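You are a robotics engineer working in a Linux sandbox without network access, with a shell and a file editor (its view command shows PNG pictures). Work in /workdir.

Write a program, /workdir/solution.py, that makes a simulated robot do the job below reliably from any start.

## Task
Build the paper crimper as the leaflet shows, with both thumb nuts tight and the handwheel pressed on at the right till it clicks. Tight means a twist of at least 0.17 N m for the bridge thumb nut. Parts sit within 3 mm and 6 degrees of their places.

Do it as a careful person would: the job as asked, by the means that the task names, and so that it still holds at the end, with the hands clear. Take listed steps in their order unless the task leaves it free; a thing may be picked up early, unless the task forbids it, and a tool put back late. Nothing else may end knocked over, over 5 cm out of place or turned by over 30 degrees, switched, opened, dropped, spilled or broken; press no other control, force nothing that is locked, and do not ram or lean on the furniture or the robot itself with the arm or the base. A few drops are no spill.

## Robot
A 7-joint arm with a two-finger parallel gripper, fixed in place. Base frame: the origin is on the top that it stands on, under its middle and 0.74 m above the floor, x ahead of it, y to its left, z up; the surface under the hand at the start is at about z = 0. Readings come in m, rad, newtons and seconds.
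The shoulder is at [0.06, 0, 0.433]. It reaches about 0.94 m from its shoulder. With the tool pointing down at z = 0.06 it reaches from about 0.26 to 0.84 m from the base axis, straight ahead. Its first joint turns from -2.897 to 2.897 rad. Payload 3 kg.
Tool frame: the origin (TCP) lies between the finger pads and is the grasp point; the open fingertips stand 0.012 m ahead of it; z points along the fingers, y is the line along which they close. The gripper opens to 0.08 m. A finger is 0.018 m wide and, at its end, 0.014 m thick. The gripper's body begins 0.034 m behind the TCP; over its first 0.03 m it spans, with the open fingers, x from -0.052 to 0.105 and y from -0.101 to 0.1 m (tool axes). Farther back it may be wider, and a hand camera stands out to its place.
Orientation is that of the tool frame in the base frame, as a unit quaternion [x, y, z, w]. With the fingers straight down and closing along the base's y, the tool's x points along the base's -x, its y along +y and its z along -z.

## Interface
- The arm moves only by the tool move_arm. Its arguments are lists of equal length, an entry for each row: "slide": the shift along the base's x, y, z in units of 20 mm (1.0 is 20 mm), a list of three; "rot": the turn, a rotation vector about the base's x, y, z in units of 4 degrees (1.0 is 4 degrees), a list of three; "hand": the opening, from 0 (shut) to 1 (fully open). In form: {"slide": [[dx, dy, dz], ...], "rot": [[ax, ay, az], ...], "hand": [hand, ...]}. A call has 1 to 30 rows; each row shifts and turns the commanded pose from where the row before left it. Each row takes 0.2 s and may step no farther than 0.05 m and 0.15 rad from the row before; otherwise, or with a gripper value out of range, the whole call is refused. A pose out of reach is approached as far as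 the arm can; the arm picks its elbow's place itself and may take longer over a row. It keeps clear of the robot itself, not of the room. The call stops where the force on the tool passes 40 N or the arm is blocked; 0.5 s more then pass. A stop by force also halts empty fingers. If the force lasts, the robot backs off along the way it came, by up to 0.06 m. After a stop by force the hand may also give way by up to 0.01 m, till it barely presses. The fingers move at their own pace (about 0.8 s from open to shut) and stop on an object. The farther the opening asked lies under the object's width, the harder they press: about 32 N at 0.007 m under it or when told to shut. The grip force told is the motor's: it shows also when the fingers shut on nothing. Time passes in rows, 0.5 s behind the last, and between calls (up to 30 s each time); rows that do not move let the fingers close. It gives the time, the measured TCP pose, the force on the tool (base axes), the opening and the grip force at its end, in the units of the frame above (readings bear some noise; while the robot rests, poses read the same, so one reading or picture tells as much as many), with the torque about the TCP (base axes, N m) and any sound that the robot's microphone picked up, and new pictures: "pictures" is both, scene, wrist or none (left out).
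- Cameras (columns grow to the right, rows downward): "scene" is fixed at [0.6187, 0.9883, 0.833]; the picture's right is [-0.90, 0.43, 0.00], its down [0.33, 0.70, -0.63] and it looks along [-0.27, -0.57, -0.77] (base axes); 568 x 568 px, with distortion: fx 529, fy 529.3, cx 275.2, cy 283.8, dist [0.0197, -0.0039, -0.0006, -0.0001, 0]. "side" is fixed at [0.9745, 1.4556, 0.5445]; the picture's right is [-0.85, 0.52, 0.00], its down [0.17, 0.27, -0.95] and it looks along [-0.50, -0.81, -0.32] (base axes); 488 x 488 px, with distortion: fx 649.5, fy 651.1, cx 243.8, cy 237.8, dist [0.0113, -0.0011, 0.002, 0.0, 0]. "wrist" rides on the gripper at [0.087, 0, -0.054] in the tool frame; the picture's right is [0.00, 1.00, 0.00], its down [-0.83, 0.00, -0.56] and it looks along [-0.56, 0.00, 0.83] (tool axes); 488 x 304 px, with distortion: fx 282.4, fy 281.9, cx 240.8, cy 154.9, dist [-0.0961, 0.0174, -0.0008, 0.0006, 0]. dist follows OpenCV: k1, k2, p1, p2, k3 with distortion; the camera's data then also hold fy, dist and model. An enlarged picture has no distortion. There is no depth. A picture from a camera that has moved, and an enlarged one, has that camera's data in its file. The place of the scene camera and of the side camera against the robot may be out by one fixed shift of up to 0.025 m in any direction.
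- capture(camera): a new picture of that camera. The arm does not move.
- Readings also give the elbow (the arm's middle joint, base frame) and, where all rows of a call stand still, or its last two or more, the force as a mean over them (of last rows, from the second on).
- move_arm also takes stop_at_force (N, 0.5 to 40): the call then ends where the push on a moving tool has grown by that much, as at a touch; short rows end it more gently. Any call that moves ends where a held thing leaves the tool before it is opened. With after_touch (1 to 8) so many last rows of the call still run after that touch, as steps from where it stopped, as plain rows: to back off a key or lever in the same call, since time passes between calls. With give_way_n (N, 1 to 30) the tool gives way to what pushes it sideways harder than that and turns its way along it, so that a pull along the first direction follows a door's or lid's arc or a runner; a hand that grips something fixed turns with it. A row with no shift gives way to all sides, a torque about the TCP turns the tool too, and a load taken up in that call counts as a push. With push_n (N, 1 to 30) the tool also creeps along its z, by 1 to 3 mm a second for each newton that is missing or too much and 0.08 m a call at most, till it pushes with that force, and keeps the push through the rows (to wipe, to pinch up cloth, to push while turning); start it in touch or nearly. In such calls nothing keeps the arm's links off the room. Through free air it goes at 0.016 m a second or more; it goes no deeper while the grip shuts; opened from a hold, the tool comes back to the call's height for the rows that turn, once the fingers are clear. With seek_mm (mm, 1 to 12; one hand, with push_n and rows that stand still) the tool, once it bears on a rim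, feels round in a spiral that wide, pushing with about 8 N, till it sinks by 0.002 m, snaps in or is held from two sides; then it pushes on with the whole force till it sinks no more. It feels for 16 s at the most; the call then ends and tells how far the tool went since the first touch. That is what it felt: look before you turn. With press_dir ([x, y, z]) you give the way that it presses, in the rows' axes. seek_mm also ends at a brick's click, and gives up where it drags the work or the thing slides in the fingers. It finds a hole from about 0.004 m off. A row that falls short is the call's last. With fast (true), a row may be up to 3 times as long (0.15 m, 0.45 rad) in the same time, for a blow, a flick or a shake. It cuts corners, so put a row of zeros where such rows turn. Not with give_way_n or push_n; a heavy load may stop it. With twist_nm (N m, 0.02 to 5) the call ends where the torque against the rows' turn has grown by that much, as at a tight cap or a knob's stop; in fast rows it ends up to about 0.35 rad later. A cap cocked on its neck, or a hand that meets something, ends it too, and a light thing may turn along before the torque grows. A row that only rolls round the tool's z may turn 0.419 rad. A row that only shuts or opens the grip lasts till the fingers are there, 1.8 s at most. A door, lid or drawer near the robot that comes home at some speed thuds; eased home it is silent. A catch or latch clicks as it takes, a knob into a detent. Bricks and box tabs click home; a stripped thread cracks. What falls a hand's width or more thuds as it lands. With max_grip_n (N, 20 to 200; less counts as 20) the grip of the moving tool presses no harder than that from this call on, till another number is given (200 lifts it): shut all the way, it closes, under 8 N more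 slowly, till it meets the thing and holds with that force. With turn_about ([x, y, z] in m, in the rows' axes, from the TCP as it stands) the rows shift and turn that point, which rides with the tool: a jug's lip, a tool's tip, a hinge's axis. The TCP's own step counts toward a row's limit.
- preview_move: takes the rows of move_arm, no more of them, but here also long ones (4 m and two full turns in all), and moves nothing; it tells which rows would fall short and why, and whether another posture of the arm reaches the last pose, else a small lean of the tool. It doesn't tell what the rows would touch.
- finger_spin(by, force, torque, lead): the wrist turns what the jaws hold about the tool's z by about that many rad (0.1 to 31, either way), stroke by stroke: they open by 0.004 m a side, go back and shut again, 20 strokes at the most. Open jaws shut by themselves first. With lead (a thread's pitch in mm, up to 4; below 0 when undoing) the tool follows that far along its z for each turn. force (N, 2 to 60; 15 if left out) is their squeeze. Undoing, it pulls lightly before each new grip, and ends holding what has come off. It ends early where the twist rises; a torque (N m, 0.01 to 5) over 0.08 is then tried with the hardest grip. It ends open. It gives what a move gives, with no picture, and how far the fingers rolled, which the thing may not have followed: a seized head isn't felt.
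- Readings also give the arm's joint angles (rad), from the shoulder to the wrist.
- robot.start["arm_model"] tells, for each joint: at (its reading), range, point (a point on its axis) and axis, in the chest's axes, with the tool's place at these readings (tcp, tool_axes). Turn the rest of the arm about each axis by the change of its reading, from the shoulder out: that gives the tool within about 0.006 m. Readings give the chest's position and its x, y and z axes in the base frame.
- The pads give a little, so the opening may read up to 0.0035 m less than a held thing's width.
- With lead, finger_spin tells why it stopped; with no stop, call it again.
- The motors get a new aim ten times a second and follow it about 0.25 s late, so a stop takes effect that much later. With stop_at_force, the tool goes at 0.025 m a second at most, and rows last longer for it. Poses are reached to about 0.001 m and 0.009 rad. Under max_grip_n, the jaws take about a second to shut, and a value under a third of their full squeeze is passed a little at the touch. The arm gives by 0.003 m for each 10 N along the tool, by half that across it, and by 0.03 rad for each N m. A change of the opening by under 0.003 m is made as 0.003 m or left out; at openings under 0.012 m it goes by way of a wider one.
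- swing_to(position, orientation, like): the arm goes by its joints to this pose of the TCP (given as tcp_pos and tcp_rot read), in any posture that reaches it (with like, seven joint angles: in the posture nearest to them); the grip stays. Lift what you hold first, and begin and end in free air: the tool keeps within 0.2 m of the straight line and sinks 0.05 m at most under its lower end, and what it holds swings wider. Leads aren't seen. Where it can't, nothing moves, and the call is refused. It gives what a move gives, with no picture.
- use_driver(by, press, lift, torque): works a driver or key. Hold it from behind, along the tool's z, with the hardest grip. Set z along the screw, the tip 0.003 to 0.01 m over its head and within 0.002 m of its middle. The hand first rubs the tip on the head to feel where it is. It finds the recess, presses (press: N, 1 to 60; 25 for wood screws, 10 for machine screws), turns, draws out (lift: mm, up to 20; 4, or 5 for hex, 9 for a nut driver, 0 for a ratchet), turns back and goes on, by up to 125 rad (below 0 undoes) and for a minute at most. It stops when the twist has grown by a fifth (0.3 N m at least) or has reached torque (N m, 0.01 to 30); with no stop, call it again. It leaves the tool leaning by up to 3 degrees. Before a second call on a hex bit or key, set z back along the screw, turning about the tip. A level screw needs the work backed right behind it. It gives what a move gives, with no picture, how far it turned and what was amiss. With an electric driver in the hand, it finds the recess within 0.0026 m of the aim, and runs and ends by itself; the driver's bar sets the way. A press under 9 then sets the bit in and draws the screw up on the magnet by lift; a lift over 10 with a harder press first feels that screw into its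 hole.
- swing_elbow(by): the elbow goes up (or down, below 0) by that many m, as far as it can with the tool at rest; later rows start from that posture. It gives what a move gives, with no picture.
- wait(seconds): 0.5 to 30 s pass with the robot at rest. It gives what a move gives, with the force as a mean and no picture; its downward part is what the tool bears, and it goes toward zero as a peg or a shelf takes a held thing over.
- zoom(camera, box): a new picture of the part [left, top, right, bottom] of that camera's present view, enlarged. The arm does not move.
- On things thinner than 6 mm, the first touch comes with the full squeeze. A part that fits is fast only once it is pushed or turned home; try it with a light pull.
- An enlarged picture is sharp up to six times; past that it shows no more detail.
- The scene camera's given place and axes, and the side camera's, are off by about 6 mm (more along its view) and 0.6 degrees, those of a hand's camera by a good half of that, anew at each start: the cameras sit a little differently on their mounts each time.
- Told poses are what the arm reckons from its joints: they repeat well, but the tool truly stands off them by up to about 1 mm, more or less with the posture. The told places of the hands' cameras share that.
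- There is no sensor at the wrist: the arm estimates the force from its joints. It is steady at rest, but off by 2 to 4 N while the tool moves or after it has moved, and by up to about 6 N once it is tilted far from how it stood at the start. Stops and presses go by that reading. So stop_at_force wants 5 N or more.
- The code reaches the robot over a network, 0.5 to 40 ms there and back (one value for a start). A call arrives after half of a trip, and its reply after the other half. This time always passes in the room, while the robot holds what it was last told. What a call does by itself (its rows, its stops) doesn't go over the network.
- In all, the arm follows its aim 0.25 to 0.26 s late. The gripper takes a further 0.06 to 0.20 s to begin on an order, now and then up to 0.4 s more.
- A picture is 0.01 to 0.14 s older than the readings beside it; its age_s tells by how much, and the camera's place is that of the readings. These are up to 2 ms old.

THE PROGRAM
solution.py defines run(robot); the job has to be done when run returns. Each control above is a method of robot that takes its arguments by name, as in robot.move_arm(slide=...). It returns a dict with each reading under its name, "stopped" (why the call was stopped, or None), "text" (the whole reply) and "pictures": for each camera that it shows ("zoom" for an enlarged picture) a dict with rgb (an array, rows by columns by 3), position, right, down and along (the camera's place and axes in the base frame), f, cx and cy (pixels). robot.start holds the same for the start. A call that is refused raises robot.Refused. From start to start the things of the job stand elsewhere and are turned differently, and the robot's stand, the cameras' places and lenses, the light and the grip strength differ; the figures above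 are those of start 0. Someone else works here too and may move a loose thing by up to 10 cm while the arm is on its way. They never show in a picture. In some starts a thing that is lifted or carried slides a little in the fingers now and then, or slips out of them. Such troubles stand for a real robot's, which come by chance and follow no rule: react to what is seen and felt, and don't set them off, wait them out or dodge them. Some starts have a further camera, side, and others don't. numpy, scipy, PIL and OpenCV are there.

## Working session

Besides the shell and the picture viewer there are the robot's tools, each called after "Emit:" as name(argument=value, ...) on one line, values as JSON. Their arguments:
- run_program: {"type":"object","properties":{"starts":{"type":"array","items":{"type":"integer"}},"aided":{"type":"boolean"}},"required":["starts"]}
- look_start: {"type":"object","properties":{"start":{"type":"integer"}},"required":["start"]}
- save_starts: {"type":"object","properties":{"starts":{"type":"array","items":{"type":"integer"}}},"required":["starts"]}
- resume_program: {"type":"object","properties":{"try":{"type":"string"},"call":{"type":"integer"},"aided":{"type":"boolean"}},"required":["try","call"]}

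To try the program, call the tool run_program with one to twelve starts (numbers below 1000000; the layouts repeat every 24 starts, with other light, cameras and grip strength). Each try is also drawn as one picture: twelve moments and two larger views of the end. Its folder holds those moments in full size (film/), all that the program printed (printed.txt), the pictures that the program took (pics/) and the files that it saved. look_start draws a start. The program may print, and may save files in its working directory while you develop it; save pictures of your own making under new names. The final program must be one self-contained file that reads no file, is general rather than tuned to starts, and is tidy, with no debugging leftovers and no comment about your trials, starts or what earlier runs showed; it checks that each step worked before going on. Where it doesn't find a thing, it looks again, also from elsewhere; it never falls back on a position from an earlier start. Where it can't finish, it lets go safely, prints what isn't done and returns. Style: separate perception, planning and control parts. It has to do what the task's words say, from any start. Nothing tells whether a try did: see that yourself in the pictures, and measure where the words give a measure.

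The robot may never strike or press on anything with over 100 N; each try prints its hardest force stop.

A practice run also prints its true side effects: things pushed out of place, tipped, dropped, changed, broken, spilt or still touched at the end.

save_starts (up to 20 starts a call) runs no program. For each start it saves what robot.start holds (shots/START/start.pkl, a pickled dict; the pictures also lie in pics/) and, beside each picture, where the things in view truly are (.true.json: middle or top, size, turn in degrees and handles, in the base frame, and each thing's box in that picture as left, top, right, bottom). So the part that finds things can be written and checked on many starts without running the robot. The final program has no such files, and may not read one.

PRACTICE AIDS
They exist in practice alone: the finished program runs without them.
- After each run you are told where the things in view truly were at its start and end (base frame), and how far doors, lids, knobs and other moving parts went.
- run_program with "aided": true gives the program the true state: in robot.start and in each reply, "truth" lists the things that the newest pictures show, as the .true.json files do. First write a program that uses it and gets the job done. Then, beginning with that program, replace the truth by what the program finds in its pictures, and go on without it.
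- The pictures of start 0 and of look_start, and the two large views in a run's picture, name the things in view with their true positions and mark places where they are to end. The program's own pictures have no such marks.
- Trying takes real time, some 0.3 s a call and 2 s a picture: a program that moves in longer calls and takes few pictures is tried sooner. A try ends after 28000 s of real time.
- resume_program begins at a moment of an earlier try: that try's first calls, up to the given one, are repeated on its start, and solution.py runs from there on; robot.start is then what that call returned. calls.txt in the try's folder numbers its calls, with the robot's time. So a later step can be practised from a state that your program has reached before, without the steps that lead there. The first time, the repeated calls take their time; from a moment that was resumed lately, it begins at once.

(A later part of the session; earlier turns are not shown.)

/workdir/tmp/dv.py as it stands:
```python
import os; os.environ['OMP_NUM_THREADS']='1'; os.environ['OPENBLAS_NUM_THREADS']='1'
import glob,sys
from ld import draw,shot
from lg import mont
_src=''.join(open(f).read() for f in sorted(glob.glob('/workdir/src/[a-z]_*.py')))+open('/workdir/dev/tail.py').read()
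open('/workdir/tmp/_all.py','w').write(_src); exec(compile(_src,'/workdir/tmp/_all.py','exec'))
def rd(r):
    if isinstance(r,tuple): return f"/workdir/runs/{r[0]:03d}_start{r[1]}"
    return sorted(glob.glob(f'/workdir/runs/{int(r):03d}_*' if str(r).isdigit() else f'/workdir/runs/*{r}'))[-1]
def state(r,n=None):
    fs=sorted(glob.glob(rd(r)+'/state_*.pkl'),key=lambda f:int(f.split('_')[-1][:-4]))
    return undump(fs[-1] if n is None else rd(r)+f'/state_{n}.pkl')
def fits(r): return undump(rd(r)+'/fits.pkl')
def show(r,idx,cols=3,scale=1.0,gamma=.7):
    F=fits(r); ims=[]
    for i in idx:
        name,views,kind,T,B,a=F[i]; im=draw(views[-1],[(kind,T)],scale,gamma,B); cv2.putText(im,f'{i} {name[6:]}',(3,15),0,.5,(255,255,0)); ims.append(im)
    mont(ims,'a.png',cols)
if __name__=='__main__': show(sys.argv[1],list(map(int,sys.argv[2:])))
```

View /workdir/tmp/a.png

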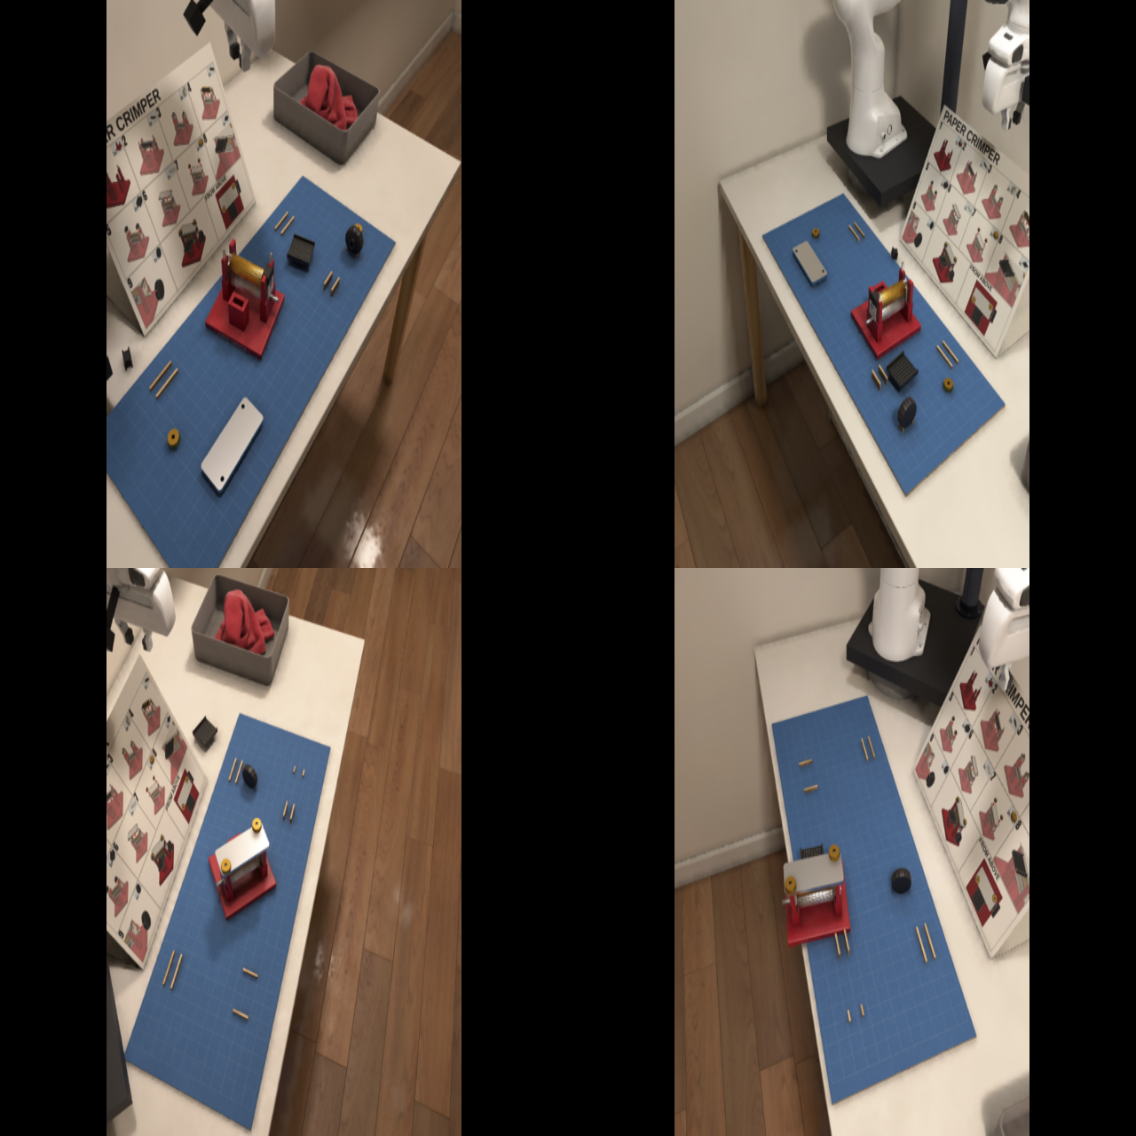

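```bash
cd /workdir; ./dt 41 18 190 | grep -v "loose\|ID[0-9]" | grep -n "=====\|confirm\|Setback\|calib" | head -40; ./dt 41 18 190 | sed -n '/===== 10/,$p' | head -75
```

```text
15:#23 t38 do ===== 0 silver drive roller
16:  calib wrist [-0.87 -1.98  1.84  0.07  0.45  0.18] scene [-9.6 15.1  7.3 -0.3 -0.4  0.1] frame [602.9 123.1  65.3] -45.1
24:#48 t96 do ===== 1 white bearing block
32:#75 t135 do ===== 2 white bearing block
42:#101 t171 do ===== 3 gold top roller
50:#128 t208 do ===== 4 black pressure block
64:#186 t302 do ===== 5 black pressure block
72:#213 t334 do ===== 6 silver bridge
80:#240 t372 do ===== 7 thumb nut
95:#283 t594 do ===== 8 thumb nut
115:#347 t854 do ===== 9 feed plate
125:#375 t902 do ===== 10 handwheel
139:Setback: the handwheel isn't in its seat.
140:#414 t969 do ===== 10 handwheel
149:Setback: the handwheel needs another grip.
150:#457 t1048 do ===== 10 handwheel
164:Setback: the handwheel isn't in its seat.
165:#494 t1110 do ===== 10 handwheel
170:#518 t1140 confirm_frame 
186:Setback: the handwheel jams.
187:#567 t1231 do ===== 10 handwheel
190:#585 t1260 confirm_frame 
207:Setback: the handwheel jams.
208:#640 t1366 do ===== 10 handwheel
219:Setback: the handwheel jams.
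220:#704 t1454 do ===== 10 handwheel
223:#720 t1476 confirm_frame 
234:Setback: the handwheel jams.
235:#780 t1566 do ===== 10 handwheel
238:#797 t1591 confirm_frame 
248:Setback: the handwheel jams.
249:#851 t1674 do ===== 10 handwheel
252:#868 t1698 confirm_frame 
262:Setback: the handwheel jams.
263:#925 t1786 do ===== 10 handwheel
266:#942 t1809 confirm_frame 
276:Setback: the handwheel jams.
277:#995 t1892 do ===== 10 handwheel
280:#1011 t1912 confirm_frame 
290:Setback: the handwheel jams.
#375 t902 do ===== 10 handwheel
  #377 [131] loose handwheel q0.73 (s0.58 c0.97 v1.00 e113) d-2.5 5.4 -0.0 -0.0 0.0 -0.5 at [426.  152.3  30.8] up[-0. -0.  1.]
  #377 [132] loose handwheel q0.73 (s0.58 c0.97 v1.00 e113) d0.0 -0.0 0.0 0.2 0.1 -0.0 at [426.  152.3  30.8] up[-0. -0.  1.]
  #377 [133] loose handwheel q0.38 (s0.23 c0.75 v1.00 e68) d3.1 2.0 10.8 -36.7 -5.6 -153.3 at [430.8 154.3  29.5] up[-0.9  0.   0.4]
  #377 [134] loose handwheel q0.43 (s0.33 c0.74 v1.00 e68) d2.9 2.7 5.3 -5.3 21.9 8.9 at [427.3 152.9  24.3] up[ 0.9 -0.   0.5]
  #377 [135] loose handwheel q0.65 (s0.52 c0.95 v1.00 e87) d0.0 -0.0 -0.0 0.0 -0.0 -0.0 at [433.  156.3  30.8] up[ 0. -0.  1.]
  #377 ID15 handwheel q0.73 up[-0. -0.  1.] hd30 
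  #382 [136] loose handwheel q0.74 (s0.60 c0.97 v1.00 e247) d-0.1 -0.2 0.5 0.0 0.0 -0.1 at [426.  152.2  31.3] up[-0.  0.  1.]
  #382 [137] loose handwheel q0.64 (s0.50 c0.96 v1.00 e213) d-0.0 -0.0 -0.0 -0.0 0.0 0.0 at [432.9 156.1  31.3] up[ 0. -0.  1.]
#382 t915 take handwheel p-29 r15 w50 [0. 6.] c1.8
  #392 [138] frame frame q0.72 (s0.74 c0.71 v0.81 e459) d-0.1 1.0 0.3 -0.0 -0.1 -0.3
  #393 [139] held handwheel q0.73 (s0.69 c1.00 v0.61 e77) d-0.2 -0.6 -0.3 -0.0 0.0 -0.0
  #395 [140] held handwheel q0.75 (s0.67 c1.00 v0.61 e69) d0.0 0.1 0.0 -0.0 -0.0 0.0
  #396 [141] frame frame q0.89 (s0.83 c0.94 v0.23 e116) d1.4 -1.7 0.1 0.1 -0.0 0.4
  #398 [142] held handwheel q0.77 (s0.71 c1.00 v0.61 e72) d0.0 -0.2 0.1 -0.1 -0.1 0.1
  #399 [143] frame frame q0.89 (s0.83 c0.94 v0.22 e110) d0.3 -0.3 -0.1 0.1 -0.0 -0.0
#400 t950 enter 
  #403 move_arm {} z0.0614 f[3.0, -1.1, -2.2] w0.0491  None heard: snap
  #407 [144] seated handwheel q0.47 (s0.27 c0.97 v1.00 e55) d-0.7 0.0 0.3 0.2 -0.3 -0.2
  #410 [145] seated handwheel q0.46 (s0.29 c0.95 v1.00 e68) d-0.4 0.0 0.0 -0.1 -0.7 0.4
  #412 [146] seated handwheel q0.44 (s0.33 c0.92 v1.00 e74) d-0.1 0.1 0.0 -0.2 -1.2 0.1
  #414 [147] seated handwheel q0.42 (s0.27 c0.93 v1.00 e52) d-0.4 0.4 0.1 0.0 -0.2 0.0
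Setback: the handwheel isn't in its seat.
#414 t969 do ===== 10 handwheel
#414 t969 survey 
  #424 [148] loose handwheel q0.21 (s0.18 c0.64 v0.92 e36) d-0.1 0.7 -2.4 -0.4 -1.9 -1.7 at [663.1  66.6  30.8] up[0. 0. 1.]
  #424 [149] loose handwheel q0.56 (s0.49 c0.86 v1.00 e62) d-0.5 -0.8 4.5 -2.2 2.4 -0.3 at [676.9  79.1  39.7] up[0. 0. 1.]
  #424 [150] loose handwheel q0.22 (s0.22 c0.66 v0.59 e41) d0.3 3.4 8.8 27.4 -24.8 95.0 at [659.7  85.   28.3] up[-0.9  0.   0.5]
  #424 [151] loose handwheel q0.16 (s0.20 c0.51 v0.64 e29) d7.2 5.8 4.0 28.9 5.5 -176.6 at [659.5  78.8  21. ] up[0.9 0.  0.4]
  #424 [152] loose handwheel q0.58 (s0.40 c0.98 v0.97 e68) d0.4 0.2 6.9 -1.3 -1.6 -0.2 at [671.6  84.9  46.9] up[-0. -0.  1.]
  #424 ID16 handwheel q0.58 up[-0. -0.  1.] hd-44 
  #428 [153] loose handwheel q0.62 (s0.46 c0.98 v1.00 e168) d-1.9 -3.1 7.8 -1.9 3.9 0.1 at [669.7  81.8  54.8] up[-0.  -0.1  1. ]
  #428 [154] loose handwheel q0.61 (s0.50 c0.93 v1.00 e208) d0.3 -0.7 1.7 -2.2 -0.2 -0.6 at [675.7  75.6  56.2] up[0.  0.1 1. ]
  #433 [155] loose handwheel q0.61 (s0.52 c0.91 v0.88 e99) d-1.1 0.4 0.3 -2.2 6.4 -0.5 at [674.6  75.9  56.5] up[0.1 0.2 1. ]
  #433 [156] loose handwheel q0.76 (s0.67 c0.98 v0.87 e140) d0.9 -0.7 -0.5 -5.8 1.4 0.8 at [669.9  80.9  56.4] up[-0.  -0.3  1. ]
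  #438 [157] loose handwheel q0.79 (s0.70 c0.99 v1.00 e238) d0.2 0.2 -0.3 -0.5 0.6 0.0 at [670.1  81.2  56.2] up[-0.  -0.3  1. ]
  #438 [158] loose handwheel q0.62 (s0.51 c0.93 v1.00 e217) d-0.0 0.0 -0.0 -0.0 0.1 0.0 at [675.7  75.6  56.2] up[0.  0.3 1. ]
#438 t1011 take handwheel p-40 r-0 w50 [0. 3.] c1.6
  #445 move_arm {} z0.1742 f[-0.6, -1.7, -0.2] w0.0485  None heard: pop
  #448 [159] frame frame q0.66 (s0.68 c0.69 v0.93 e476) d3.3 -1.5 0.2 -0.0 -0.0 -0.2
  #449 [160] held handwheel q0.43 (s0.41 c0.79 v0.75 e52) d3.7 0.2 4.9 0.1 -31.6 -0.1
#449 t1027 put_down 
  #450 [161] held handwheel q0.46 (s0.43 c0.81 v0.73 e57) d0.0 0.2 0.0 -0.0 0.0 0.1
  #454 [162] held handwheel q0.46 (s0.40 c0.83 v0.65 e53) d3.6 0.2 -5.3 -0.1 24.1 -0.1
Setback: the handwheel needs another grip.
#457 t1048 do ===== 10 handwheel
  #460 [163] loose handwheel q0.38 (s0.23 c0.98 v1.00 e40) d-8.6 -3.0 -1.1 -12.0 19.2 3.8 at [526.5 -31.9  29.7] up[0.4 0.  0.9]
  #460 [164] loose handwheel q0.50 (s0.23 c0.99 v1.00 e44) d-6.7 -0.9 -1.5 -6.5 30.3 -0.4 at [523.9 -35.3  29. ] up[0.7 0.  0.8]
  #460 [165] loose handwheel q0.68 (s0.49 c1.00 v1.00 e116) d-0.9 -1.1 5.7 3.4 1.8 -1.5 at [522.9 -34.6  25.6] up[-1.  0.  0.]
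  #460 [166] loose handwheel q0.78 (s0.64 c1.00 v1.00 e112) d-0.1 0.0 0.3 0.5 0.8 3.3 at [522.8 -34.7  18. ] up[ 1. -0. -0.]
  #460 [167] loose handwheel q0.67 (s0.48 c1.00 v1.00 e113) d0.0 -0.0 -0.2 -1.3 -0.8 1.1 at [522.8 -34.7  25.8] up[-1.  0. -0.]
  #460 ID17 handwheel q0.78 up[ 1. -0. -0.] hd139 
  #464 [168] loose handwheel q0.77 (s0.66 c0.91 v1.00 e238) d0.0 0.1 0.1 0.0 -0.0 1.0 at [522.8 -34.6  18.1] up[ 1.  0. -0.]
  #464 [169] loose handwheel q0.66 (s0.50 c0.90 v1.00 e232) d-0.0 -0.0 0.1 0.6 -0.3 -0.1 at [522.8 -34.6  26.2] up[-1. -0. -0.]
#464 t1056 take handwheel p50 r0 w50 [0. 4.] c1.9
  #473 [170] frame frame q0.72 (s0.77 c0.69 v0.93 e514) d0.2 -0.4 0.1 -0.0 -0.0 0.0
  #474 [171] held handwheel q0.78 (s0.72 c1.00 v0.57 e79) d-0.1 -0.2 -0.2 -0.1 0.1 -0.0
  #476 [172] held handwheel q0.78 (s0.73 c1.00 v0.56 e72) d-0.2 -0.5 -0.3 0.0 0.2 -0.1
  #477 [173] frame frame q0.89 (s0.82 c0.98 v0.33 e147) d1.6 -1.2 -0.3 0.1 0.0 0.1
  #479 [174] held handwheel q0.76 (s0.71 c1.00 v0.55 e69) d-0.0 -0.1 -0.0 -0.0 0.1 -0.0
  #480 [175] frame frame q0.87 (s0.80 c0.97 v0.32 e146) d0.0 0.1 0.2 0.0 0.0 0.1
#481 t1090 enter 
  #484 move_arm {} z0.0586 f[1.0, -5.0, -3.1] w0.0487  None heard: snap
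  #488 [176] seated handwheel q0.50 (s0.31 c0.96 v1.00 e72) d-0.5 -0.4 0.3 0.2 -0.5 -0.3
  #490 [177] seated handwheel q0.43 (s0.32 c0.93 v1.00 e65) d-0.1 -0.3 -0.0 0.1 -1.2 -0.5
  #492 [178] seated handwheel q0.46 (s0.28 c0.96 v1.00 e62) d-0.2 -0.4 0.0 -0.0 -0.9 0.1
  #494 [179] seated handwheel q0.39 (s0.24 c0.93 v1.00 e51) d-0.4 0.2 0.1 0.1 -0.4 -0.3
Setback: the handwheel isn't in its seat.
#494 t1110 do ===== 10 handwheel
#494 t1110 survey 
  #504 [180] loose handwheel q0.47 (s0.47 c0.70 v0.96 e57) d6.7 1.6 2.5 -1.3 -7.3 2.3 at [674.2  63.7  35.6] up[-0. -0.  1.]
  #504 [181] loose handwheel q0.45 (s0.39 c0.81 v1.00 e59) d-5.0 -4.1 12.6 -3.5 3.7 -0.1 at [678.5  69.4  46.9] up[-0.  0.  1.]
  #504 [182] loose handwheel q0.24 (s0.24 c0.74 v0.41 e32) d4.4 4.7 -1.7 -5.1 -1.2 -115.3 at [673.8  89.5  18. ] up[-1.  0.  0.]
  #504 [183] loose handwheel q0.22 (s0.20 c0.71 v0.57 e31) d-1.4 1.3 0.8 3.8 4.8 4.0 at [669.9  84.7  18. ] up[ 1.  0. -0.]
  #504 [184] loose handwheel q0.73 (s0.60 c0.97 v1.00 e96) d0.7 0.7 -1.2 4.5 -4.2 0.1 at [674.5  77.1  57.9] up[0.  0.1 1. ]
```

```bash
cd /workdir; cat src/c_vision.py
```

```text
# ================================================================================================
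# Perception: pictures, and models fitted to their edges
# ================================================================================================

SURE = 0.5                # the quality from which a close fit is believed


def logarithm(rgb):
    return np.log(np.asarray(rgb, np.float32) + 10)


def blue_mask(rgb):
    """The large blue areas of a picture: the mat."""
    logs = cv2.blur(logarithm(rgb), (3, 3))
    mask = ((logs[..., 2] - logs[..., 0] > 0.3) & (logs[..., 1] - logs[..., 0] > 0.1))
    mask = cv2.morphologyEx(mask.astype(np.uint8), cv2.MORPH_OPEN, np.ones((5, 5), np.uint8))
    _, labels, stats, _ = cv2.connectedComponentsWithStats(mask)
    areas = stats[1:, cv2.CC_STAT_AREA]
    return np.isin(labels, 1 + np.flatnonzero(areas > max(0.15 * areas.max(initial=0), 1500)))


class View:
    """A pinhole picture and its camera. The mat's colour serves as its white balance."""

    def __init__(self, rgb, camera, focal, centre, mat_colour):
        self.rgb, self.camera, self.mat_colour = rgb, camera, mat_colour
        self.focal, self.centre = focal, np.asarray(centre, float)
        self.size = np.array(rgb.shape[1::-1])

    @classmethod
    def of(cls, picture, correction, mat_colour):
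        rgb, focal, cx, cy = picture["rgb"], picture["f"], picture["cx"], picture["cy"]
        if picture.get("dist") is not None:
            lens = np.array([[focal, 0, cx], [0, picture.get("fy", focal), cy], [0, 0, 1]])
            ideal = np.array([[focal, 0, cx], [0, focal, cy], [0, 0, 1]])
            maps = cv2.initUndistortRectifyMap(lens, np.array(picture["dist"], float), None, ideal,
                                               rgb.shape[1::-1], cv2.CV_32FC1)
            rgb = cv2.remap(rgb, *maps, cv2.INTER_CUBIC, borderMode=cv2.BORDER_REPLICATE)
        return cls(rgb, camera_pose(picture) @ correction, focal, (cx, cy), mat_colour)

    @property
    def eye(self):
        return self.camera[:3, 3]

    @cached_property
    def tone(self):
        return cv2.GaussianBlur(16 * np.sqrt(self.rgb.astype(np.float32) + 12), (0, 0), 0.9)

    @cached_property
    def grain(self):
        steps = np.linalg.norm(self.tone[::3, 2:] - self.tone[::3, :-2], axis=2)
        return float(np.clip(np.median(steps), 1.3, 3.5))

    def project(self, points):
        """Pixels and depths."""
        local = (points - self.eye) @ self.camera[:3, :3]
        depths = np.maximum(local[..., 2:], 1e-3)
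        return self.centre + self.focal * local[..., :2] / depths, depths[..., 0]

    def rays(self, pixels):
        """The points at unit depth that these pixels show, in the camera's frame."""
        return np.column_stack([(pixels - self.centre) / self.focal, np.ones(len(pixels))])

    def ground(self, pixels, height):
        """Where the rays through these pixels meet a level plane."""
        rays = self.rays(pixels) @ self.camera[:3, :3].T
        return self.eye + rays * ((height - self.eye[2]) / np.minimum(rays[:, 2], -0.02))[:, None]

    def shows(self, pixels, border=4):
        return ((pixels >= border) & (pixels <= self.size - 1 - border)).all(-1)

    def pixel_size(self, point):
        return float(self.project(point)[1]) / self.focal

    def shrunk(self, factor):
        if factor > 0.85:
            return self
        rgb = cv2.resize(self.rgb, None, fx=factor, fy=factor, interpolation=cv2.INTER_AREA)
        return View(rgb, self.camera, self.focal * factor, (self.centre + 0.5) * factor - 0.5,
                    self.mat_colour)

    def cropped(self, points, margin):
        """The part of the picture that shows these points and a margin (in m) around them."""
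        pixels, depths = self.project(points)
        margin = margin * self.focal / max(depths.min(), 0.05)
        left, top = np.clip(pixels.min(0) - margin, 0, self.size - 16).astype(int)
        right, bottom = np.maximum(pixels.max(0) + margin, (left + 16, top + 16)).astype(int)
        return View(self.rgb[top:bottom, left:right], self.camera, self.focal,
                    self.centre - (left, top), self.mat_colour)

    def sharpened(self, details):
        """This view, enlarged, with enlarged pictures of the same camera pasted in."""
        focal = np.median([detail.focal for detail in details])
        size = np.rint(self.size * focal / self.focal).astype(int)
        centre = (self.centre + 0.5) * focal / self.focal - 0.5
        canvas = np.zeros((size[1], size[0], 3), np.uint8)
        for view in (self, *details):
            scale = focal / view.focal
            warp = np.column_stack([scale * np.eye(2), centre - scale * view.centre])
            cv2.warpAffine(view.rgb, warp, tuple(map(int, size)), canvas, cv2.INTER_CUBIC,
                           cv2.BORDER_TRANSPARENT)
        return View(canvas, self.camera, focal, centre, self.mat_colour)

    def read(self, image, pixels):
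        """An image's values at these pixels; zero outside the picture."""
        column, row = np.moveaxis(np.clip(np.rint(pixels), 0, self.size - 1).astype(int), -1, 0)
        return image[row, column] * self.shows(pixels, 0)

    @cached_property
    def colours(self):
        """How well each pixel goes with each colour, from 0 to 1."""
        red, green, blue = cv2.split(cv2.blur(logarithm(self.rgb), (3, 3)) - self.mat_colour)
        light = (red + green + blue) / 3
        redness, yellowness = red - green - 0.3, green - blue - 0.33
        warmth = redness + yellowness
        plain = ramp(warmth, -0.5, -0.3) * ramp(warmth, 0.4, 0.22)
        return {"red": ramp(redness, 0.3, 0.5) * ramp(redness - yellowness, 0.1, 0.3),
                "pink": ramp(redness - yellowness, 0.1, 0.25) * ramp(warmth, 0, 0.15),
                "gold": ramp(yellowness, 0.2, 0.4) * ramp(redness - yellowness, 0.2, 0),
                "blue": ramp(warmth, -0.3, -0.45),
                "black": plain * ramp(light, 0.25, -0.2),
                "bright": plain * ramp(light, -0.7, -0.25)}

    @cached_property
    def edge_maps(self):
        """For each of eight directions, how strong an edge of that direction lies near a pixel."""
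        across = cv2.Sobel(self.tone, cv2.CV_32F, 1, 0, scale=0.25)
        down = cv2.Sobel(self.tone, cv2.CV_32F, 0, 1, scale=0.25)
        xx, yy, xy = (across ** 2).sum(2), (down ** 2).sum(2), (across * down).sum(2)
        strength = np.maximum(np.hypot(xx - yy, 2 * xy) ** 0.5 - self.grain, 0)
        strength /= strength + 6 + self.grain
        direction = np.arctan2(2 * xy, xx - yy) / 2
        return np.array([cv2.GaussianBlur(strength * np.cos(direction - k * np.pi / 8) ** 8,
                                          (0, 0), 0.8) for k in range(8)])

    def outline(self, body, placing):
        """The mask of the pixels that a body covers."""
        mask = np.zeros(self.rgb.shape[:2], np.uint8)
        for hull in body.hulls:
            pixels = np.clip(self.project(carry(placing, hull.points))[0], -1e4, 1e4)
            cv2.fillConvexPoly(mask, cv2.convexHull(np.rint(pixels * 16).astype(np.int32)), 1, shift=4)
        return mask

    def samples(self, shape, placing, blockers=()):
        """The edge points of a shape that can be seen: places, pixels and normals in the picture."""
        index = shape.visible(carry(inverse(placing), self.eye))
        points = carry(placing, shape.points[index])
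        free = unhidden(points, self.eye, blockers)
        points, tangents = points[free], shape.tangents[index[free]] @ placing[:3, :3].T
        pixels = self.project(points)[0]
        along = unit(self.project(points + 1e-4 * tangents)[0] - pixels)
        return points, pixels, along[:, ::-1] * (1, -1)


def unhidden(points, eye, blockers):
    """Which points no blocker (a body and its pose) hides from the eye."""
    free = np.ones(len(points), bool)
    for body, placing in blockers:
        back = inverse(placing)
        local, origin = carry(back, points), carry(back, eye)
        misses = np.linalg.norm(np.cross(unit(local - origin), body.middle - origin), axis=1)
        index = np.flatnonzero(free & (misses < body.radius))
        if len(index):
            free[index] = ~body.hides(local[index], origin)
    return free


def camera_pose(picture):
    return from_axes(picture["position"], picture["right"], picture["down"], picture["along"])


def edge_offsets(view, pixels, normals, reach):
    """How far along its normal each sample has an edge in the picture, and how clear that is."""
    steps = np.arange(-reach - 2, reach + 3.0)
    along = normals[:, ::-1] * (-1, 1)
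    spots = (pixels[:, None, None] + steps[:, None, None] * normals[:, None, None]
             + spread(3, 1.5)[:, None] * along[:, None, None])
    spots = spots.astype(np.float32).reshape(len(pixels), -1, 2)
    tones = cv2.remap(view.tone, spots, None, cv2.INTER_LINEAR, borderMode=cv2.BORDER_REPLICATE)
    tones = tones.reshape(len(pixels), len(steps), -1, 3).mean(2)
    slopes = np.linalg.norm(tones[:, 2:] - tones[:, :-2], axis=2)
    before, peak, after = slopes[:, :-2], slopes[:, 1:-1], slopes[:, 2:]
    offsets = steps[2:-2] + 0.5 * (before - after) / np.minimum(before - 2 * peak + after, -1e-6)
    is_edge = (peak >= before) & (peak > after) & (peak > 1.8 * view.grain)
    offsets = np.where(is_edge, offsets, 0)
    merit = is_edge * np.sqrt(peak) * np.exp(-0.5 * (offsets / (0.6 * reach)) ** 2)
    best = np.arange(len(pixels)), merit.argmax(1)
    return offsets[best], is_edge[best] * np.minimum(1, peak[best] / (6 * view.grain))


def stiffness(millimetres, degrees, axes=np.eye(4)):
    """The weight matrix of a pose that is known this well along and about the given axes."""
    deviations = np.concatenate([np.multiply(millimetres, MM), np.radians(degrees)])
    rotation = np.kron(np.eye(2), axes[:3, :3])
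    return rotation @ np.diag(deviations ** -2.0) @ rotation.T


@dataclass
class Fit:
    pose: np.ndarray
    weight: np.ndarray     # what the pictures say about the pose, as a weight matrix
    support: float         # the share of the model's edges that the pictures confirm
    weakest: float         # the same for the edges of the direction that is confirmed least
    colour: float          # the share of its outline that has the right colour
    spill: float           # the same for a band around the outline
    seen: float            # the share of its edges that is neither hidden nor out of the picture
    explained: float       # how much of the pictures' edges it accounts for

    @property
    def quality(self):
        contrast = max(self.colour - self.spill, 0) ** 2
        return (self.support + 0.4 * contrast * (1 - self.support)) * min(1.0, 0.2 + self.colour)

    @property
    def convincing(self):
        """Whether it shows a whole thing, rather than a stripe or a corner of something else."""
        return self.quality > SURE and self.seen > 0.5 and self.weakest > 0.45 * self.support


def best_of(kind, fits):
    """Of rival fits of one thing, the one that is borne out best and also explains the most."""
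    most = max(found.explained for found in fits) + 1e-9
    return max(fits, key=lambda found: found.quality * (found.explained / most) ** 0.5
               + 0.06 * (kind.tilt(found.pose) < 25))


def evidence(view, kind, placing, blockers, slack):
    """The weight matrix and the pull that a picture's edges put on a model's pose."""
    points, pixels, normals = view.samples(kind.shape, placing, blockers)
    inside = view.shows(pixels)
    if inside.sum() < 10:
        return np.zeros((6, 6)), np.zeros(6)
    points, pixels, normals = points[inside], pixels[inside], normals[inside]
    pixel = view.pixel_size(points.mean(0))
    reach = int(np.clip(np.ceil(slack / pixel), 2, 24))
    offsets, clarity = edge_offsets(view, pixels, normals, reach)
    rates = np.column_stack([normals * view.focal, -((pixels - view.centre) * normals).sum(1)])
    rates = (rates / view.project(points)[1][:, None]) @ view.camera[:3, :3].T
    # Blur makes a thing look a little bigger or smaller than it is: a seventh unknown.
    outward = pixels - pixels.mean(0)
    swelling = (outward * normals).sum(1) / np.linalg.norm(outward, axis=1).mean()
    rates = np.column_stack([rates, np.cross(points - placing[:3, 3], rates), swelling])
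    blur = np.hypot(0.3, 0.1 * MM / pixel) + 0.25 * (reach - 2)
    trust = clarity / (1 + (offsets / (0.3 * reach)) ** 2) * 40 / max(len(points), 200) / blur ** 2
    weight, pull = rates.T @ (rates * trust[:, None]), rates.T @ (trust * offsets)
    shared = weight[:6, 6] / (weight[6, 6] + blur ** -2)
    return weight[:6, :6] - np.outer(shared, weight[6, :6]), pull[:6] - shared * pull[6]


def fit(views, kind, guess, prior, blockers=(), expected=None, slack=2.5 * MM):
    """Moves a model onto the edges in the pictures, from a guess that is off by up to slack."""
    expected = guess if expected is None else expected
    placing = guess
    for share in (1, 0.8, 0.6, 0.45, 0.3, 0.2, 0.1, 0, 0, 0):
        weight, pull = map(sum, zip(*[evidence(view, kind, placing, blockers, share * slack)
                                      for view in views]))
        pull = pull - prior @ difference(expected, placing)
        placing = nudged(placing, np.linalg.solve(weight + prior, pull))
    return judge(views, kind, placing, blockers, weight)


def edge_agreement(view, pixels, normals, pixel):
    """Support, weakest and explained (see Fit) for a model's edge samples in one picture."""
    near = max(0.8, 0.3 * MM / pixel)
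    offsets, clarity = edge_offsets(view, pixels, normals, int(near) + 2)
    support = np.sqrt(clarity) * ramp(np.abs(offsets), 1.5 * near, 0.75 * near)
    weakest = eigvalsh(normals.T * support @ normals, normals.T @ normals + 1e-6 * np.eye(2))[0]
    edges = pixels + offsets[:, None] * normals
    cells = np.unique(np.floor(edges * pixel / (2 * MM)), axis=0, return_inverse=True)[1].ravel()
    explained = np.zeros(len(cells))
    np.maximum.at(explained, cells, support)
    return support.mean(), weakest, explained.sum()


def colour_agreement(view, kind, placing, blockers, pixel):
    """Colour and spill (see Fit) for a model in one picture."""
    outline = view.outline(kind.shape, placing)
    band = np.ones((2 * int(1 + MM / pixel) + 1,) * 2, np.uint8)
    ring = cv2.dilate(outline, band, iterations=2) > cv2.dilate(outline, band)
    depth = pixel * view.focal - kind.shape.radius / 2
    for mask in (cv2.erode(outline, band), ring):
        area = np.argwhere(mask)[::5, ::-1]
        points = carry(view.camera, view.rays(area) * depth)
        area = area[unhidden(points, view.eye, blockers)]
        yield view.read(view.colours[kind.colour], area).sum() / max(len(area), 1)


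def judge(views, kind, placing, blockers=(), weight=None):
    """How well the pictures agree with a model at a pose."""
    results = []
    for view in views:
        view = view.cropped(carry(placing, kind.shape.corners), 12 * MM)
        _, pixels, normals = view.samples(kind.shape, placing, blockers)
        inside = view.shows(pixels)
        if inside.sum() >= 10:
            pixel = view.pixel_size(carry(placing, kind.shape.middle))
            *support, explained = edge_agreement(view, pixels[inside], normals[inside], pixel)
            colours = colour_agreement(view, kind, placing, blockers, pixel)
            total = len(kind.shape.visible(carry(inverse(placing), view.eye)))
            results.append((*support, *colours, inside.sum() / total, explained))
    if not results:
        return Fit(placing, weight, *np.zeros(6))
    *shares, seen, explained = np.transpose(results)
    return Fit(placing, weight, *np.average(shares, 1, seen), seen.max(), explained.sum())
```

```bash
cd /workdir; cat src/d_search.py; cd tmp; python -c "
from dv import *
show((41,18),[144,145,146,147,157,131],cols=3,scale=1.0,gamma=.55)"
```

```text
# ================================================================================================
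# Perception: searching pictures for things
# ================================================================================================

def sweep(view, kind, placings, shifts, blockers=(), known=None):
    """Scores each placing at each shift by the edges and the colour that it would meet."""
    maps, colour = view.edge_maps, view.colours[kind.colour]
    if known is not None:
        maps, colour = np.where(known, 0.15, maps), np.where(known, 0.4, colour)
    maps = np.pad(maps, ((0, 0), (1, 1), (1, 1)), constant_values=0.1)
    scores = np.zeros((len(placings), len(shifts)))
    for row, placing in enumerate(placings):
        points, _, normals = view.samples(kind.shape, placing, blockers)
        if len(points) < 20:
            continue
        chosen = np.linspace(0, len(points) - 1, min(len(points), 110)).astype(int)
        channels = np.rint(np.arctan2(*normals[chosen].T[::-1]) * 8 / np.pi).astype(int) % 8
        pixels = view.project(points[chosen] + shifts[:, None])[0]
        pixels = np.clip(np.rint(pixels) + 1, 0, view.size + 1).astype(int)
        members = np.eye(8)[channels]
        counts = members.sum(0)
        means = maps[channels, pixels[..., 1], pixels[..., 0]] @ members / np.maximum(counts, 1)
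        edges = np.exp(np.log(means + 0.05) @ (counts ** 0.7) / (counts ** 0.7).sum())
        filling = carry(placing, kind.shape.filling)
        filling = filling[unhidden(filling, view.eye, blockers)]
        tint = view.read(colour, view.project(filling + shifts[:, None])[0])
        scores[row] = edges * (0.2 + tint.sum(1) / max(len(filling), 1))
    return scores


def search_step(kind):
    return float(np.clip(kind.shape.radius / 9, 1.8 * MM, 4.5 * MM))


def lying(kind, up, yaw, floor):
    """The pose of a kind that rests on a level floor with its middle over the origin."""
    tipping = pose(turn=(np.pi, 0, 0)) if up[2] < -0.99 else pose(
        turn=unit(np.cross(up, UP)) * np.arccos(np.clip(up[2], -1, 1)))
    placing = turned(UP, yaw) @ tipping
    middle = carry(placing, kind.shape.middle)
    return shifted(placing, (-middle[0], -middle[1], floor + kind.depth(up)))


def ways_to_lie(kind, rests, floor):
    placings = []
    for up in rests:
        span = 180 if any(np.allclose(twin[:3, :3] @ up, up) for twin in kind.twins) else 360
        count = np.radians(span) * kind.shape.radius / (1.6 * search_step(kind))
        if kind.spindle is not None and abs(kind.spindle @ up) > 0.9:
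            count = 1
        level = floor + (kind.stand / 2 if up is kind.rests[0] else 0)
        placings += [lying(kind, up, yaw, level)
                     for yaw in np.linspace(0, span, int(np.ceil(count)), endpoint=False)]
    return placings


def straightened(kind, placing, degrees=2.5):
    """The same pose without the spin that a round thing doesn't show, and level if nearly so."""
    if kind.spindle is not None:
        across = np.cross(UP, placing[:3, :3] @ kind.spindle)
        if np.linalg.norm(across) > 0.07:
            across = placing[:3, :3].T @ across * (1 if kind.spindle[0] else -1)
            placing = placing @ pose(turn=kind.spindle * np.arctan2(
                np.cross(AXIS_Y, across) @ kind.spindle, across[1]))
    up = placing[:3, :3] @ np.round(placing[2, :3])
    if up[2] / max(np.linalg.norm(up), 1e-9) > np.cos(np.radians(degrees)) and np.linalg.norm(up) < 1.1:
        placing = about_middle(kind, placing, np.cross(up, UP))
    return placing


def best_guesses(kind, candidates, places):
    """From scored poses, the best few orientations at each of the best few places."""
    groups = []
    for _, placing in sorted(candidates, key=lambda candidate: -candidate[0]):
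        middle = carry(placing, kind.shape.middle)
        group = next((group for group in groups if np.linalg.norm(
            carry(group[0], kind.shape.middle) - middle) < 0.8 * kind.shape.radius), None)
        if group is None:
            groups += [[placing]] if len(groups) < places else []
        elif len(group) < 4 and all(kind.mismatch(placing, other)[1] > 28 for other in group):
            group.append(placing)
    return groups


def promising(view, kind, spots, known):
    """The spots that have the kind's colour, with edges of crossing directions around them."""
    size = max(int(kind.shape.radius / view.pixel_size(spots.mean(0))), 3)
    pixels = view.project(spots)[0]
    tint = view.read(cv2.blur(view.colours[kind.colour] * ~known, (size, size)), pixels)
    busy = np.array([view.read(cv2.blur(edges * ~known, (2 * size, 2 * size)), pixels)
                     for edges in view.edge_maps])
    crossing = np.minimum(busy, np.maximum(np.roll(busy, 3, 0), np.roll(busy, 4, 0))).max(0)
    merit = ramp(tint, 0.12, 0.45) * crossing
    best = np.argsort(-merit)[:7000]
    return spots[best[merit[best] > 0.001]]


def search(view, kind, spots, blockers=(), places=1, floor=MAT_TOP, rests=None):
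    """Fits of a kind that lies with its middle near one of the spots, the best first."""
    step = search_step(kind)
    placings = ways_to_lie(kind, rests or kind.rests, floor)
    height = carry(placings[0], kind.shape.middle)[2]
    spots = np.column_stack([spots, np.full(len(spots), height)])
    spots = spots[view.shows(view.project(spots)[0], 0)]
    if not len(spots):
        return []
    view = view.cropped(spots, kind.shape.radius + 0.02)
    coarse = view.shrunk(2.2 * view.pixel_size(spots.mean(0)) / step)
    known = np.zeros(coarse.rgb.shape[:2], bool)
    for body, placing in blockers if floor == MAT_TOP else ():
        known |= cv2.dilate(coarse.outline(body, placing), None) > 0
    spots = promising(coarse, kind, spots, known)
    cell = 0.3 * np.linalg.norm(view.eye - spots.mean(0)) if len(spots) else 1
    cells = np.floor((spots - spots.min(0, initial=9)) / cell) @ (1, 1000, 0)
    candidates = []
    for number in np.unique(cells):
        group = spots[cells == number] * (1, 1, 0)
        centre = group.mean(0)
        here = [shifted(placing, centre) for placing in placings]
        scores = sweep(coarse, kind, here, group - centre, known=known)
        best = scores.argmax(0)
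        for column in np.argsort(-scores.max(0))[:150]:
            candidates.append((scores[best[column], column], shifted(placings[best[column]], group[column])))
        for row, column in enumerate(scores.argmax(1)):
            candidates.append((scores[row, column], shifted(placings[row], group[column])))
    prior = stiffness((15, 15, 4), (5, 5, 20))
    groups = [[fit([view], kind, guess, prior, blockers, slack=1.5 * step) for guess in group]
              for group in best_guesses(kind, candidates, places)]
    fits = [max(group, key=lambda found: found.quality + 0.1 * (kind.tilt(found.pose) < 25))
            for group in groups]
    return sorted(fits, key=lambda found: -found.quality)


def refit(views, kind, placings, shifts, prior, blockers):
    """The best fit that starts from the first placing, or from another placing and a shift."""
    middle = carry(placings[0], kind.shape.middle)
    step = max(search_step(kind) / 2, 1.2 * MM)
    views = [view.cropped(carry(placings[0], kind.shape.corners), 0.03) for view in views]
    scores = sum(sweep(view.shrunk(2.2 * view.pixel_size(middle) / step), kind, placings, shifts, blockers)
                 for view in views)
    guesses = [placings[0]]
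    for row, column in zip(*np.unravel_index(np.argsort(-scores, axis=None)[:200], scores.shape)):
        guess = shifted(placings[row], shifts[column])
        if len(guesses) < 6 and not any(kind.matches(guess, other) for other in guesses):
            guesses.append(guess)
    fits = [fit(views, kind, guess, prior, blockers, slack=1.5 * step) for guess in guesses]
    return max(fits, key=lambda found: found.quality + 0.02 * (found is fits[0]))


def about_middle(kind, placing, turn):
    middle = carry(placing, kind.shape.middle)
    return pose(middle, turn) @ pose(-middle) @ placing


def refit_loose(views, kind, guess, floors, blockers):
    """The fit of a thing near the guess: at rest on one of the floors, unless it is clearly not."""
    angle = min(12, 0.25 / kind.shape.radius)
    turns = [(0, 0, 0)] + [np.radians(angle) * count * axis
                           for axis in np.eye(3) for count in (1, -1, 2.3, -2.3)]
    placings = [about_middle(kind, guess, turn) for turn in turns]
    steps = spread(6 * MM, 1.5 * MM)
    free = refit(views, kind, placings, grid(steps, steps, steps), stiffness((9, 9, 4), (6, 6, 15)), blockers)
    level = straightened(kind, free.pose, 15)
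    ray = carry(level, kind.shape.middle) - views[-1].eye
    rises = kind.foot(level) - np.array(floors)
    resting = [fit(views, kind, shifted(level, -rise * ray / min(ray[2], -0.05)),
                   stiffness((3, 3, 0.2), (0.2, 0.2, 5)), blockers) for rise in rises]
    sunk = kind.foot(free.pose) < min(floors) - 3 * MM
    return max(resting + [free] * (not sunk), key=lambda found: found.quality - 0.07 * (found is free))


def reversals(views, kind, found, floors, blockers):
    """The fit of a thing turned end for end, if it is of a kind that looks much the same so."""
    waist = at_mm(*kind.waist)
    guess = found.pose @ waist @ HALF_TURN @ inverse(waist)
    return [refit_loose(views, kind, guess, floors, blockers)] if kind in (DRIVE_ROLLER, WHEEL) else []


def refit_perched(view, kind, guess, blockers):
    """The fit of a thing that lies on something else: nearer than it seemed, and perhaps askew."""
    level = straightened(kind, guess, 45)
    middle = carry(level, kind.shape.middle)
    ray = (view.eye - middle) / max(view.eye[2] - middle[2], 0.12)
    turns = grid(spread(30, 15), spread(30, 15), spread(8, 8))
    if kind.spindle is not None:
        turns = turns[turns @ kind.spindle == 0]
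    turns = np.radians(turns) @ level[:3, :3].T
    step = search_step(kind)
    steps = spread(0.4 * kind.shape.radius + step, step / 1.5)
    shifts = grid(steps, steps, [0]) @ view.camera[:3, :3].T
    coarse = view.shrunk(2.2 * view.pixel_size(middle) / step)
    fits = []
    for rise in np.arange(0, 0.11 - middle[2], 0.012):
        placings = [shifted(about_middle(kind, level, turn), rise * ray) for turn in turns]
        scores = sweep(coarse, kind, placings, shifts)
        for row in np.argsort(-scores.max(1))[:2]:
            start = shifted(placings[row], shifts[scores[row].argmax()])
            fits.append(fit([view], kind, start, stiffness((9, 9, 9), (9, 9, 9)), blockers,
                            slack=1.5 * step))
    return best_of(kind, fits)


def identify(view, kind, guess, floors, blockers):
    """The fit of a thing that lies near the guess, whichever way up and whichever way round."""
    spots, guesses = spots_around(carry(guess, kind.shape.middle), 0.022, kind), [guess]
    for up in kind.rests:
        guesses += [found.pose for found in search(view, kind, spots, blockers, rests=[up])
                    if not any(kind.matches(found.pose, other) for other in guesses)]
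    fits = [refit_loose([view], kind, placing, floors, blockers) for placing in guesses]
    found = best_of(kind, fits)
    if found.quality > 0.25 and found.quality * found.seen < 0.72:
        perched = refit_perched(view, kind, found.pose, blockers)
        if perched.quality * perched.seen > max(found.quality * found.seen + 0.12, 0.58):
            found = perched
    return best_of(kind, [found, *reversals([view], kind, found, floors, blockers)])


def refit_held(view, kind, tool, in_hand, blockers):
    """The fit of a held thing, which may have sagged between the pads, or been pushed along them.

    One picture tells little of depth, so a shift other than downward needs strong evidence."""
    placings = [tool @ turned(AXIS_Y, pitch) @ in_hand for pitch in sorted(spread(28, 4), key=abs)]
    steps = spread(14 * MM, MM)
    closing = tool[:3, 1]
    level = unit(np.cross(UP, closing))
    axes = from_axes(tool[:3, 3], level, closing, np.cross(level, closing))
    still = fit([view], kind, placings[0], stiffness((0.15, 0.6, 0.3), (0.5, 0.5, 0.5), axes), blockers)
    sagged = refit([view], kind, placings, np.outer(steps, axes[:3, 2]),
                   stiffness((0.15, 0.6, 3), (0.7, 3, 0.7), axes), blockers)
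    pushed = refit([view], kind, placings, grid(steps, [0], steps) @ axes[:3, :3].T,
                   stiffness((2, 0.6, 2), (0.7, 3, 0.7), axes), blockers)
    return max([(still, 0), (sagged, 0.06), (pushed, 0.2)], key=lambda pair: pair[0].quality - pair[1])[0]


def refit_frame(view, kind, guess, prior, blockers, slack):
    first = fit([view], kind, guess, prior, blockers, slack=slack)
    return fit([view], kind, first.pose, prior, blockers, guess, 1.2 * MM)


def catch_frame(view, guess, blockers):
    """The fit of the bare frame in the picture of a camera that isn't calibrated yet."""
    placings = [guess @ turned(UP, yaw) for yaw in (0, -3, 3)]
    steps = spread(0.02, 2 * MM)
    shifts = grid(steps, steps, [0]) @ view.camera[:3, :3].T
    rough = refit([view], FRAME, placings, shifts, stiffness((8, 8, 8), (0.7, 0.7, 2)), blockers)
    return refit_frame(view, FRAME, rough.pose, stiffness((8, 8, 8), (2, 2, 2)), blockers, 2.5 * MM)


def refit_seated(view, step, frame, blockers):
    """The fit of a part that is in its seat, or on the last stretch of its way there."""
    way = frame[:3, :3] @ step.way[-1] * MM
    shifts = np.linspace(0 * way, way, int(np.linalg.norm(way) / MM))
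    seat, prior = frame @ step.seat, stiffness((1, 1, 2), (2, 2, 2), frame)
    short = refit([view], step.kind, [seat], shifts, prior, blockers)
    home = fit([view], step.kind, seat, stiffness((0.5, 0.5, 0.3), (1, 1, 1), frame), blockers)
    return short if short.quality > home.quality + 0.12 else home


def calibrate(sightings, things, camera_prior, wobble):
    """A camera's correction and the things' poses that explain best what it has seen.

    sightings are (view, number of the thing, fit), things are (pose, prior), and wobble is how
    much, in m and rad, the camera's told pose errs from one picture to the next."""
    weight = block_diag(camera_prior, *[prior for _, prior in things])
    pull = np.zeros(len(weight))
    for view, number, found in sightings:
        axes, arm = view.camera[:3, :3], found.pose[:3, 3] - view.eye
        lever = np.block([[axes, np.cross(axes.T, arm).T], [np.zeros((3, 3)), axes]])
        doubt = inverse(found.weight + np.eye(6)) + lever @ np.diag(np.repeat(wobble, 3) ** 2) @ lever.T
        rates = np.zeros((6, len(weight)))
        rates[:, :6] = -lever
        rates[:, 6 * number + 6:6 * number + 12] = np.eye(6)
        weight += rates.T @ inverse(doubt) @ rates
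        pull += rates.T @ inverse(doubt) @ difference(things[number][0], found.pose)
    correction, *changes = np.linalg.solve(weight, pull).reshape(-1, 6)
    poses = [nudged(placing, change) for (placing, _), change in zip(things, changes)]
    return pose(correction[:3], correction[3:]), poses


def calibrate_on_frame(shots, frame):
    """The wrist camera's correction and the frame's pose, from views and their blockers."""
    fits = [catch_frame(view, frame, blockers) for view, blockers in shots]
    for again in (True, False):
        enough = max(0.5, 0.85 * max(found.support for found in fits))
        sightings = [(view, 0, found) for (view, _), found in zip(shots, fits) if found.support > enough]
        if len(sightings) < 3:
            raise Setback("the frame isn't seen from enough sides")
        correction, (placing,) = calibrate(sightings, [(frame, stiffness((20, 20, 1), (0.2, 0.2, 5)))],
                                           stiffness((3, 3, 3), (0.5, 0.5, 0.5)), (0.3 * MM, 1e-3))
        for number, (view, blockers) in enumerate(shots * again):
            expected = view.camera @ inverse(view.camera @ correction) @ placing
            found = refit_frame(view, FRAME, expected, stiffness((4, 4, 4), (1, 1, 1)), blockers, 2 * MM)
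            fits[number] = max(fits[number], found, key=lambda found: found.support)
    return correction, placing


def spots_around(place, radius, kind):
    steps = spread(radius, search_step(kind))
    offsets = grid(steps, steps)
    return place[:2] + offsets[np.linalg.norm(offsets, axis=1) <= radius]


def spots_on(mat, margin, step):
    """Places on the mat and within a margin around it."""
    local = grid(spread(MAT_HALF[0] + margin, step), spread(MAT_HALF[1] + margin, step), [0])
    return carry(mat, local)[:, :2]


def find_mat(view):
    pixels = np.argwhere(blue_mask(view.rgb))[:, ::-1]
    if len(pixels) < 3000:
        return None
    centre, sides, angle = cv2.minAreaRect(view.ground(pixels, MAT_TOP)[:, :2].astype(np.float32))
    guess = pose((*centre, 0)) @ turned(UP, angle + 90 * (sides[1] > sides[0]))
    return fit([view], MAT, guess, stiffness((50, 50, 0.02), (0.01, 0.01, 5)), slack=0.04).pose


def find_leaflet(view, mat):
    """The leaflet's pose beside one of the mat's long sides, or None."""
    pink = cv2.GaussianBlur(view.colours["pink"], (0, 0), 0.005 / view.pixel_size(mat[:3, 3]))
    around = np.array([(0, 0), (0, 0.05), (-0.05, 0.015), (0.05, 0.015)])
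    spots = LEAFLET_PATCHES[:, None] + around
    spots = carry(LEAFLET_FACE, np.concatenate([spots, np.zeros((*spots.shape[:2], 1))], axis=2))
    shifts = grid(spread(0.3, 0.007), 0.33 + spread(0.17, 0.007), [0])
    best = (2.5, None)
    for side, yaw in itertools.product((mat, mat @ HALF_TURN), spread(36, 3)):
        points = carry(side, carry(turned(UP, yaw), spots) + shifts[:, None, None])
        values = view.read(pink, view.project(points)[0])
        scores = (values[..., 0] - values[..., 1:].mean(2)).sum(1)
        if scores.max() > best[0]:
            best = scores.max(), side @ pose(shifts[scores.argmax()]) @ turned(UP, yaw)
    return best[1]
```

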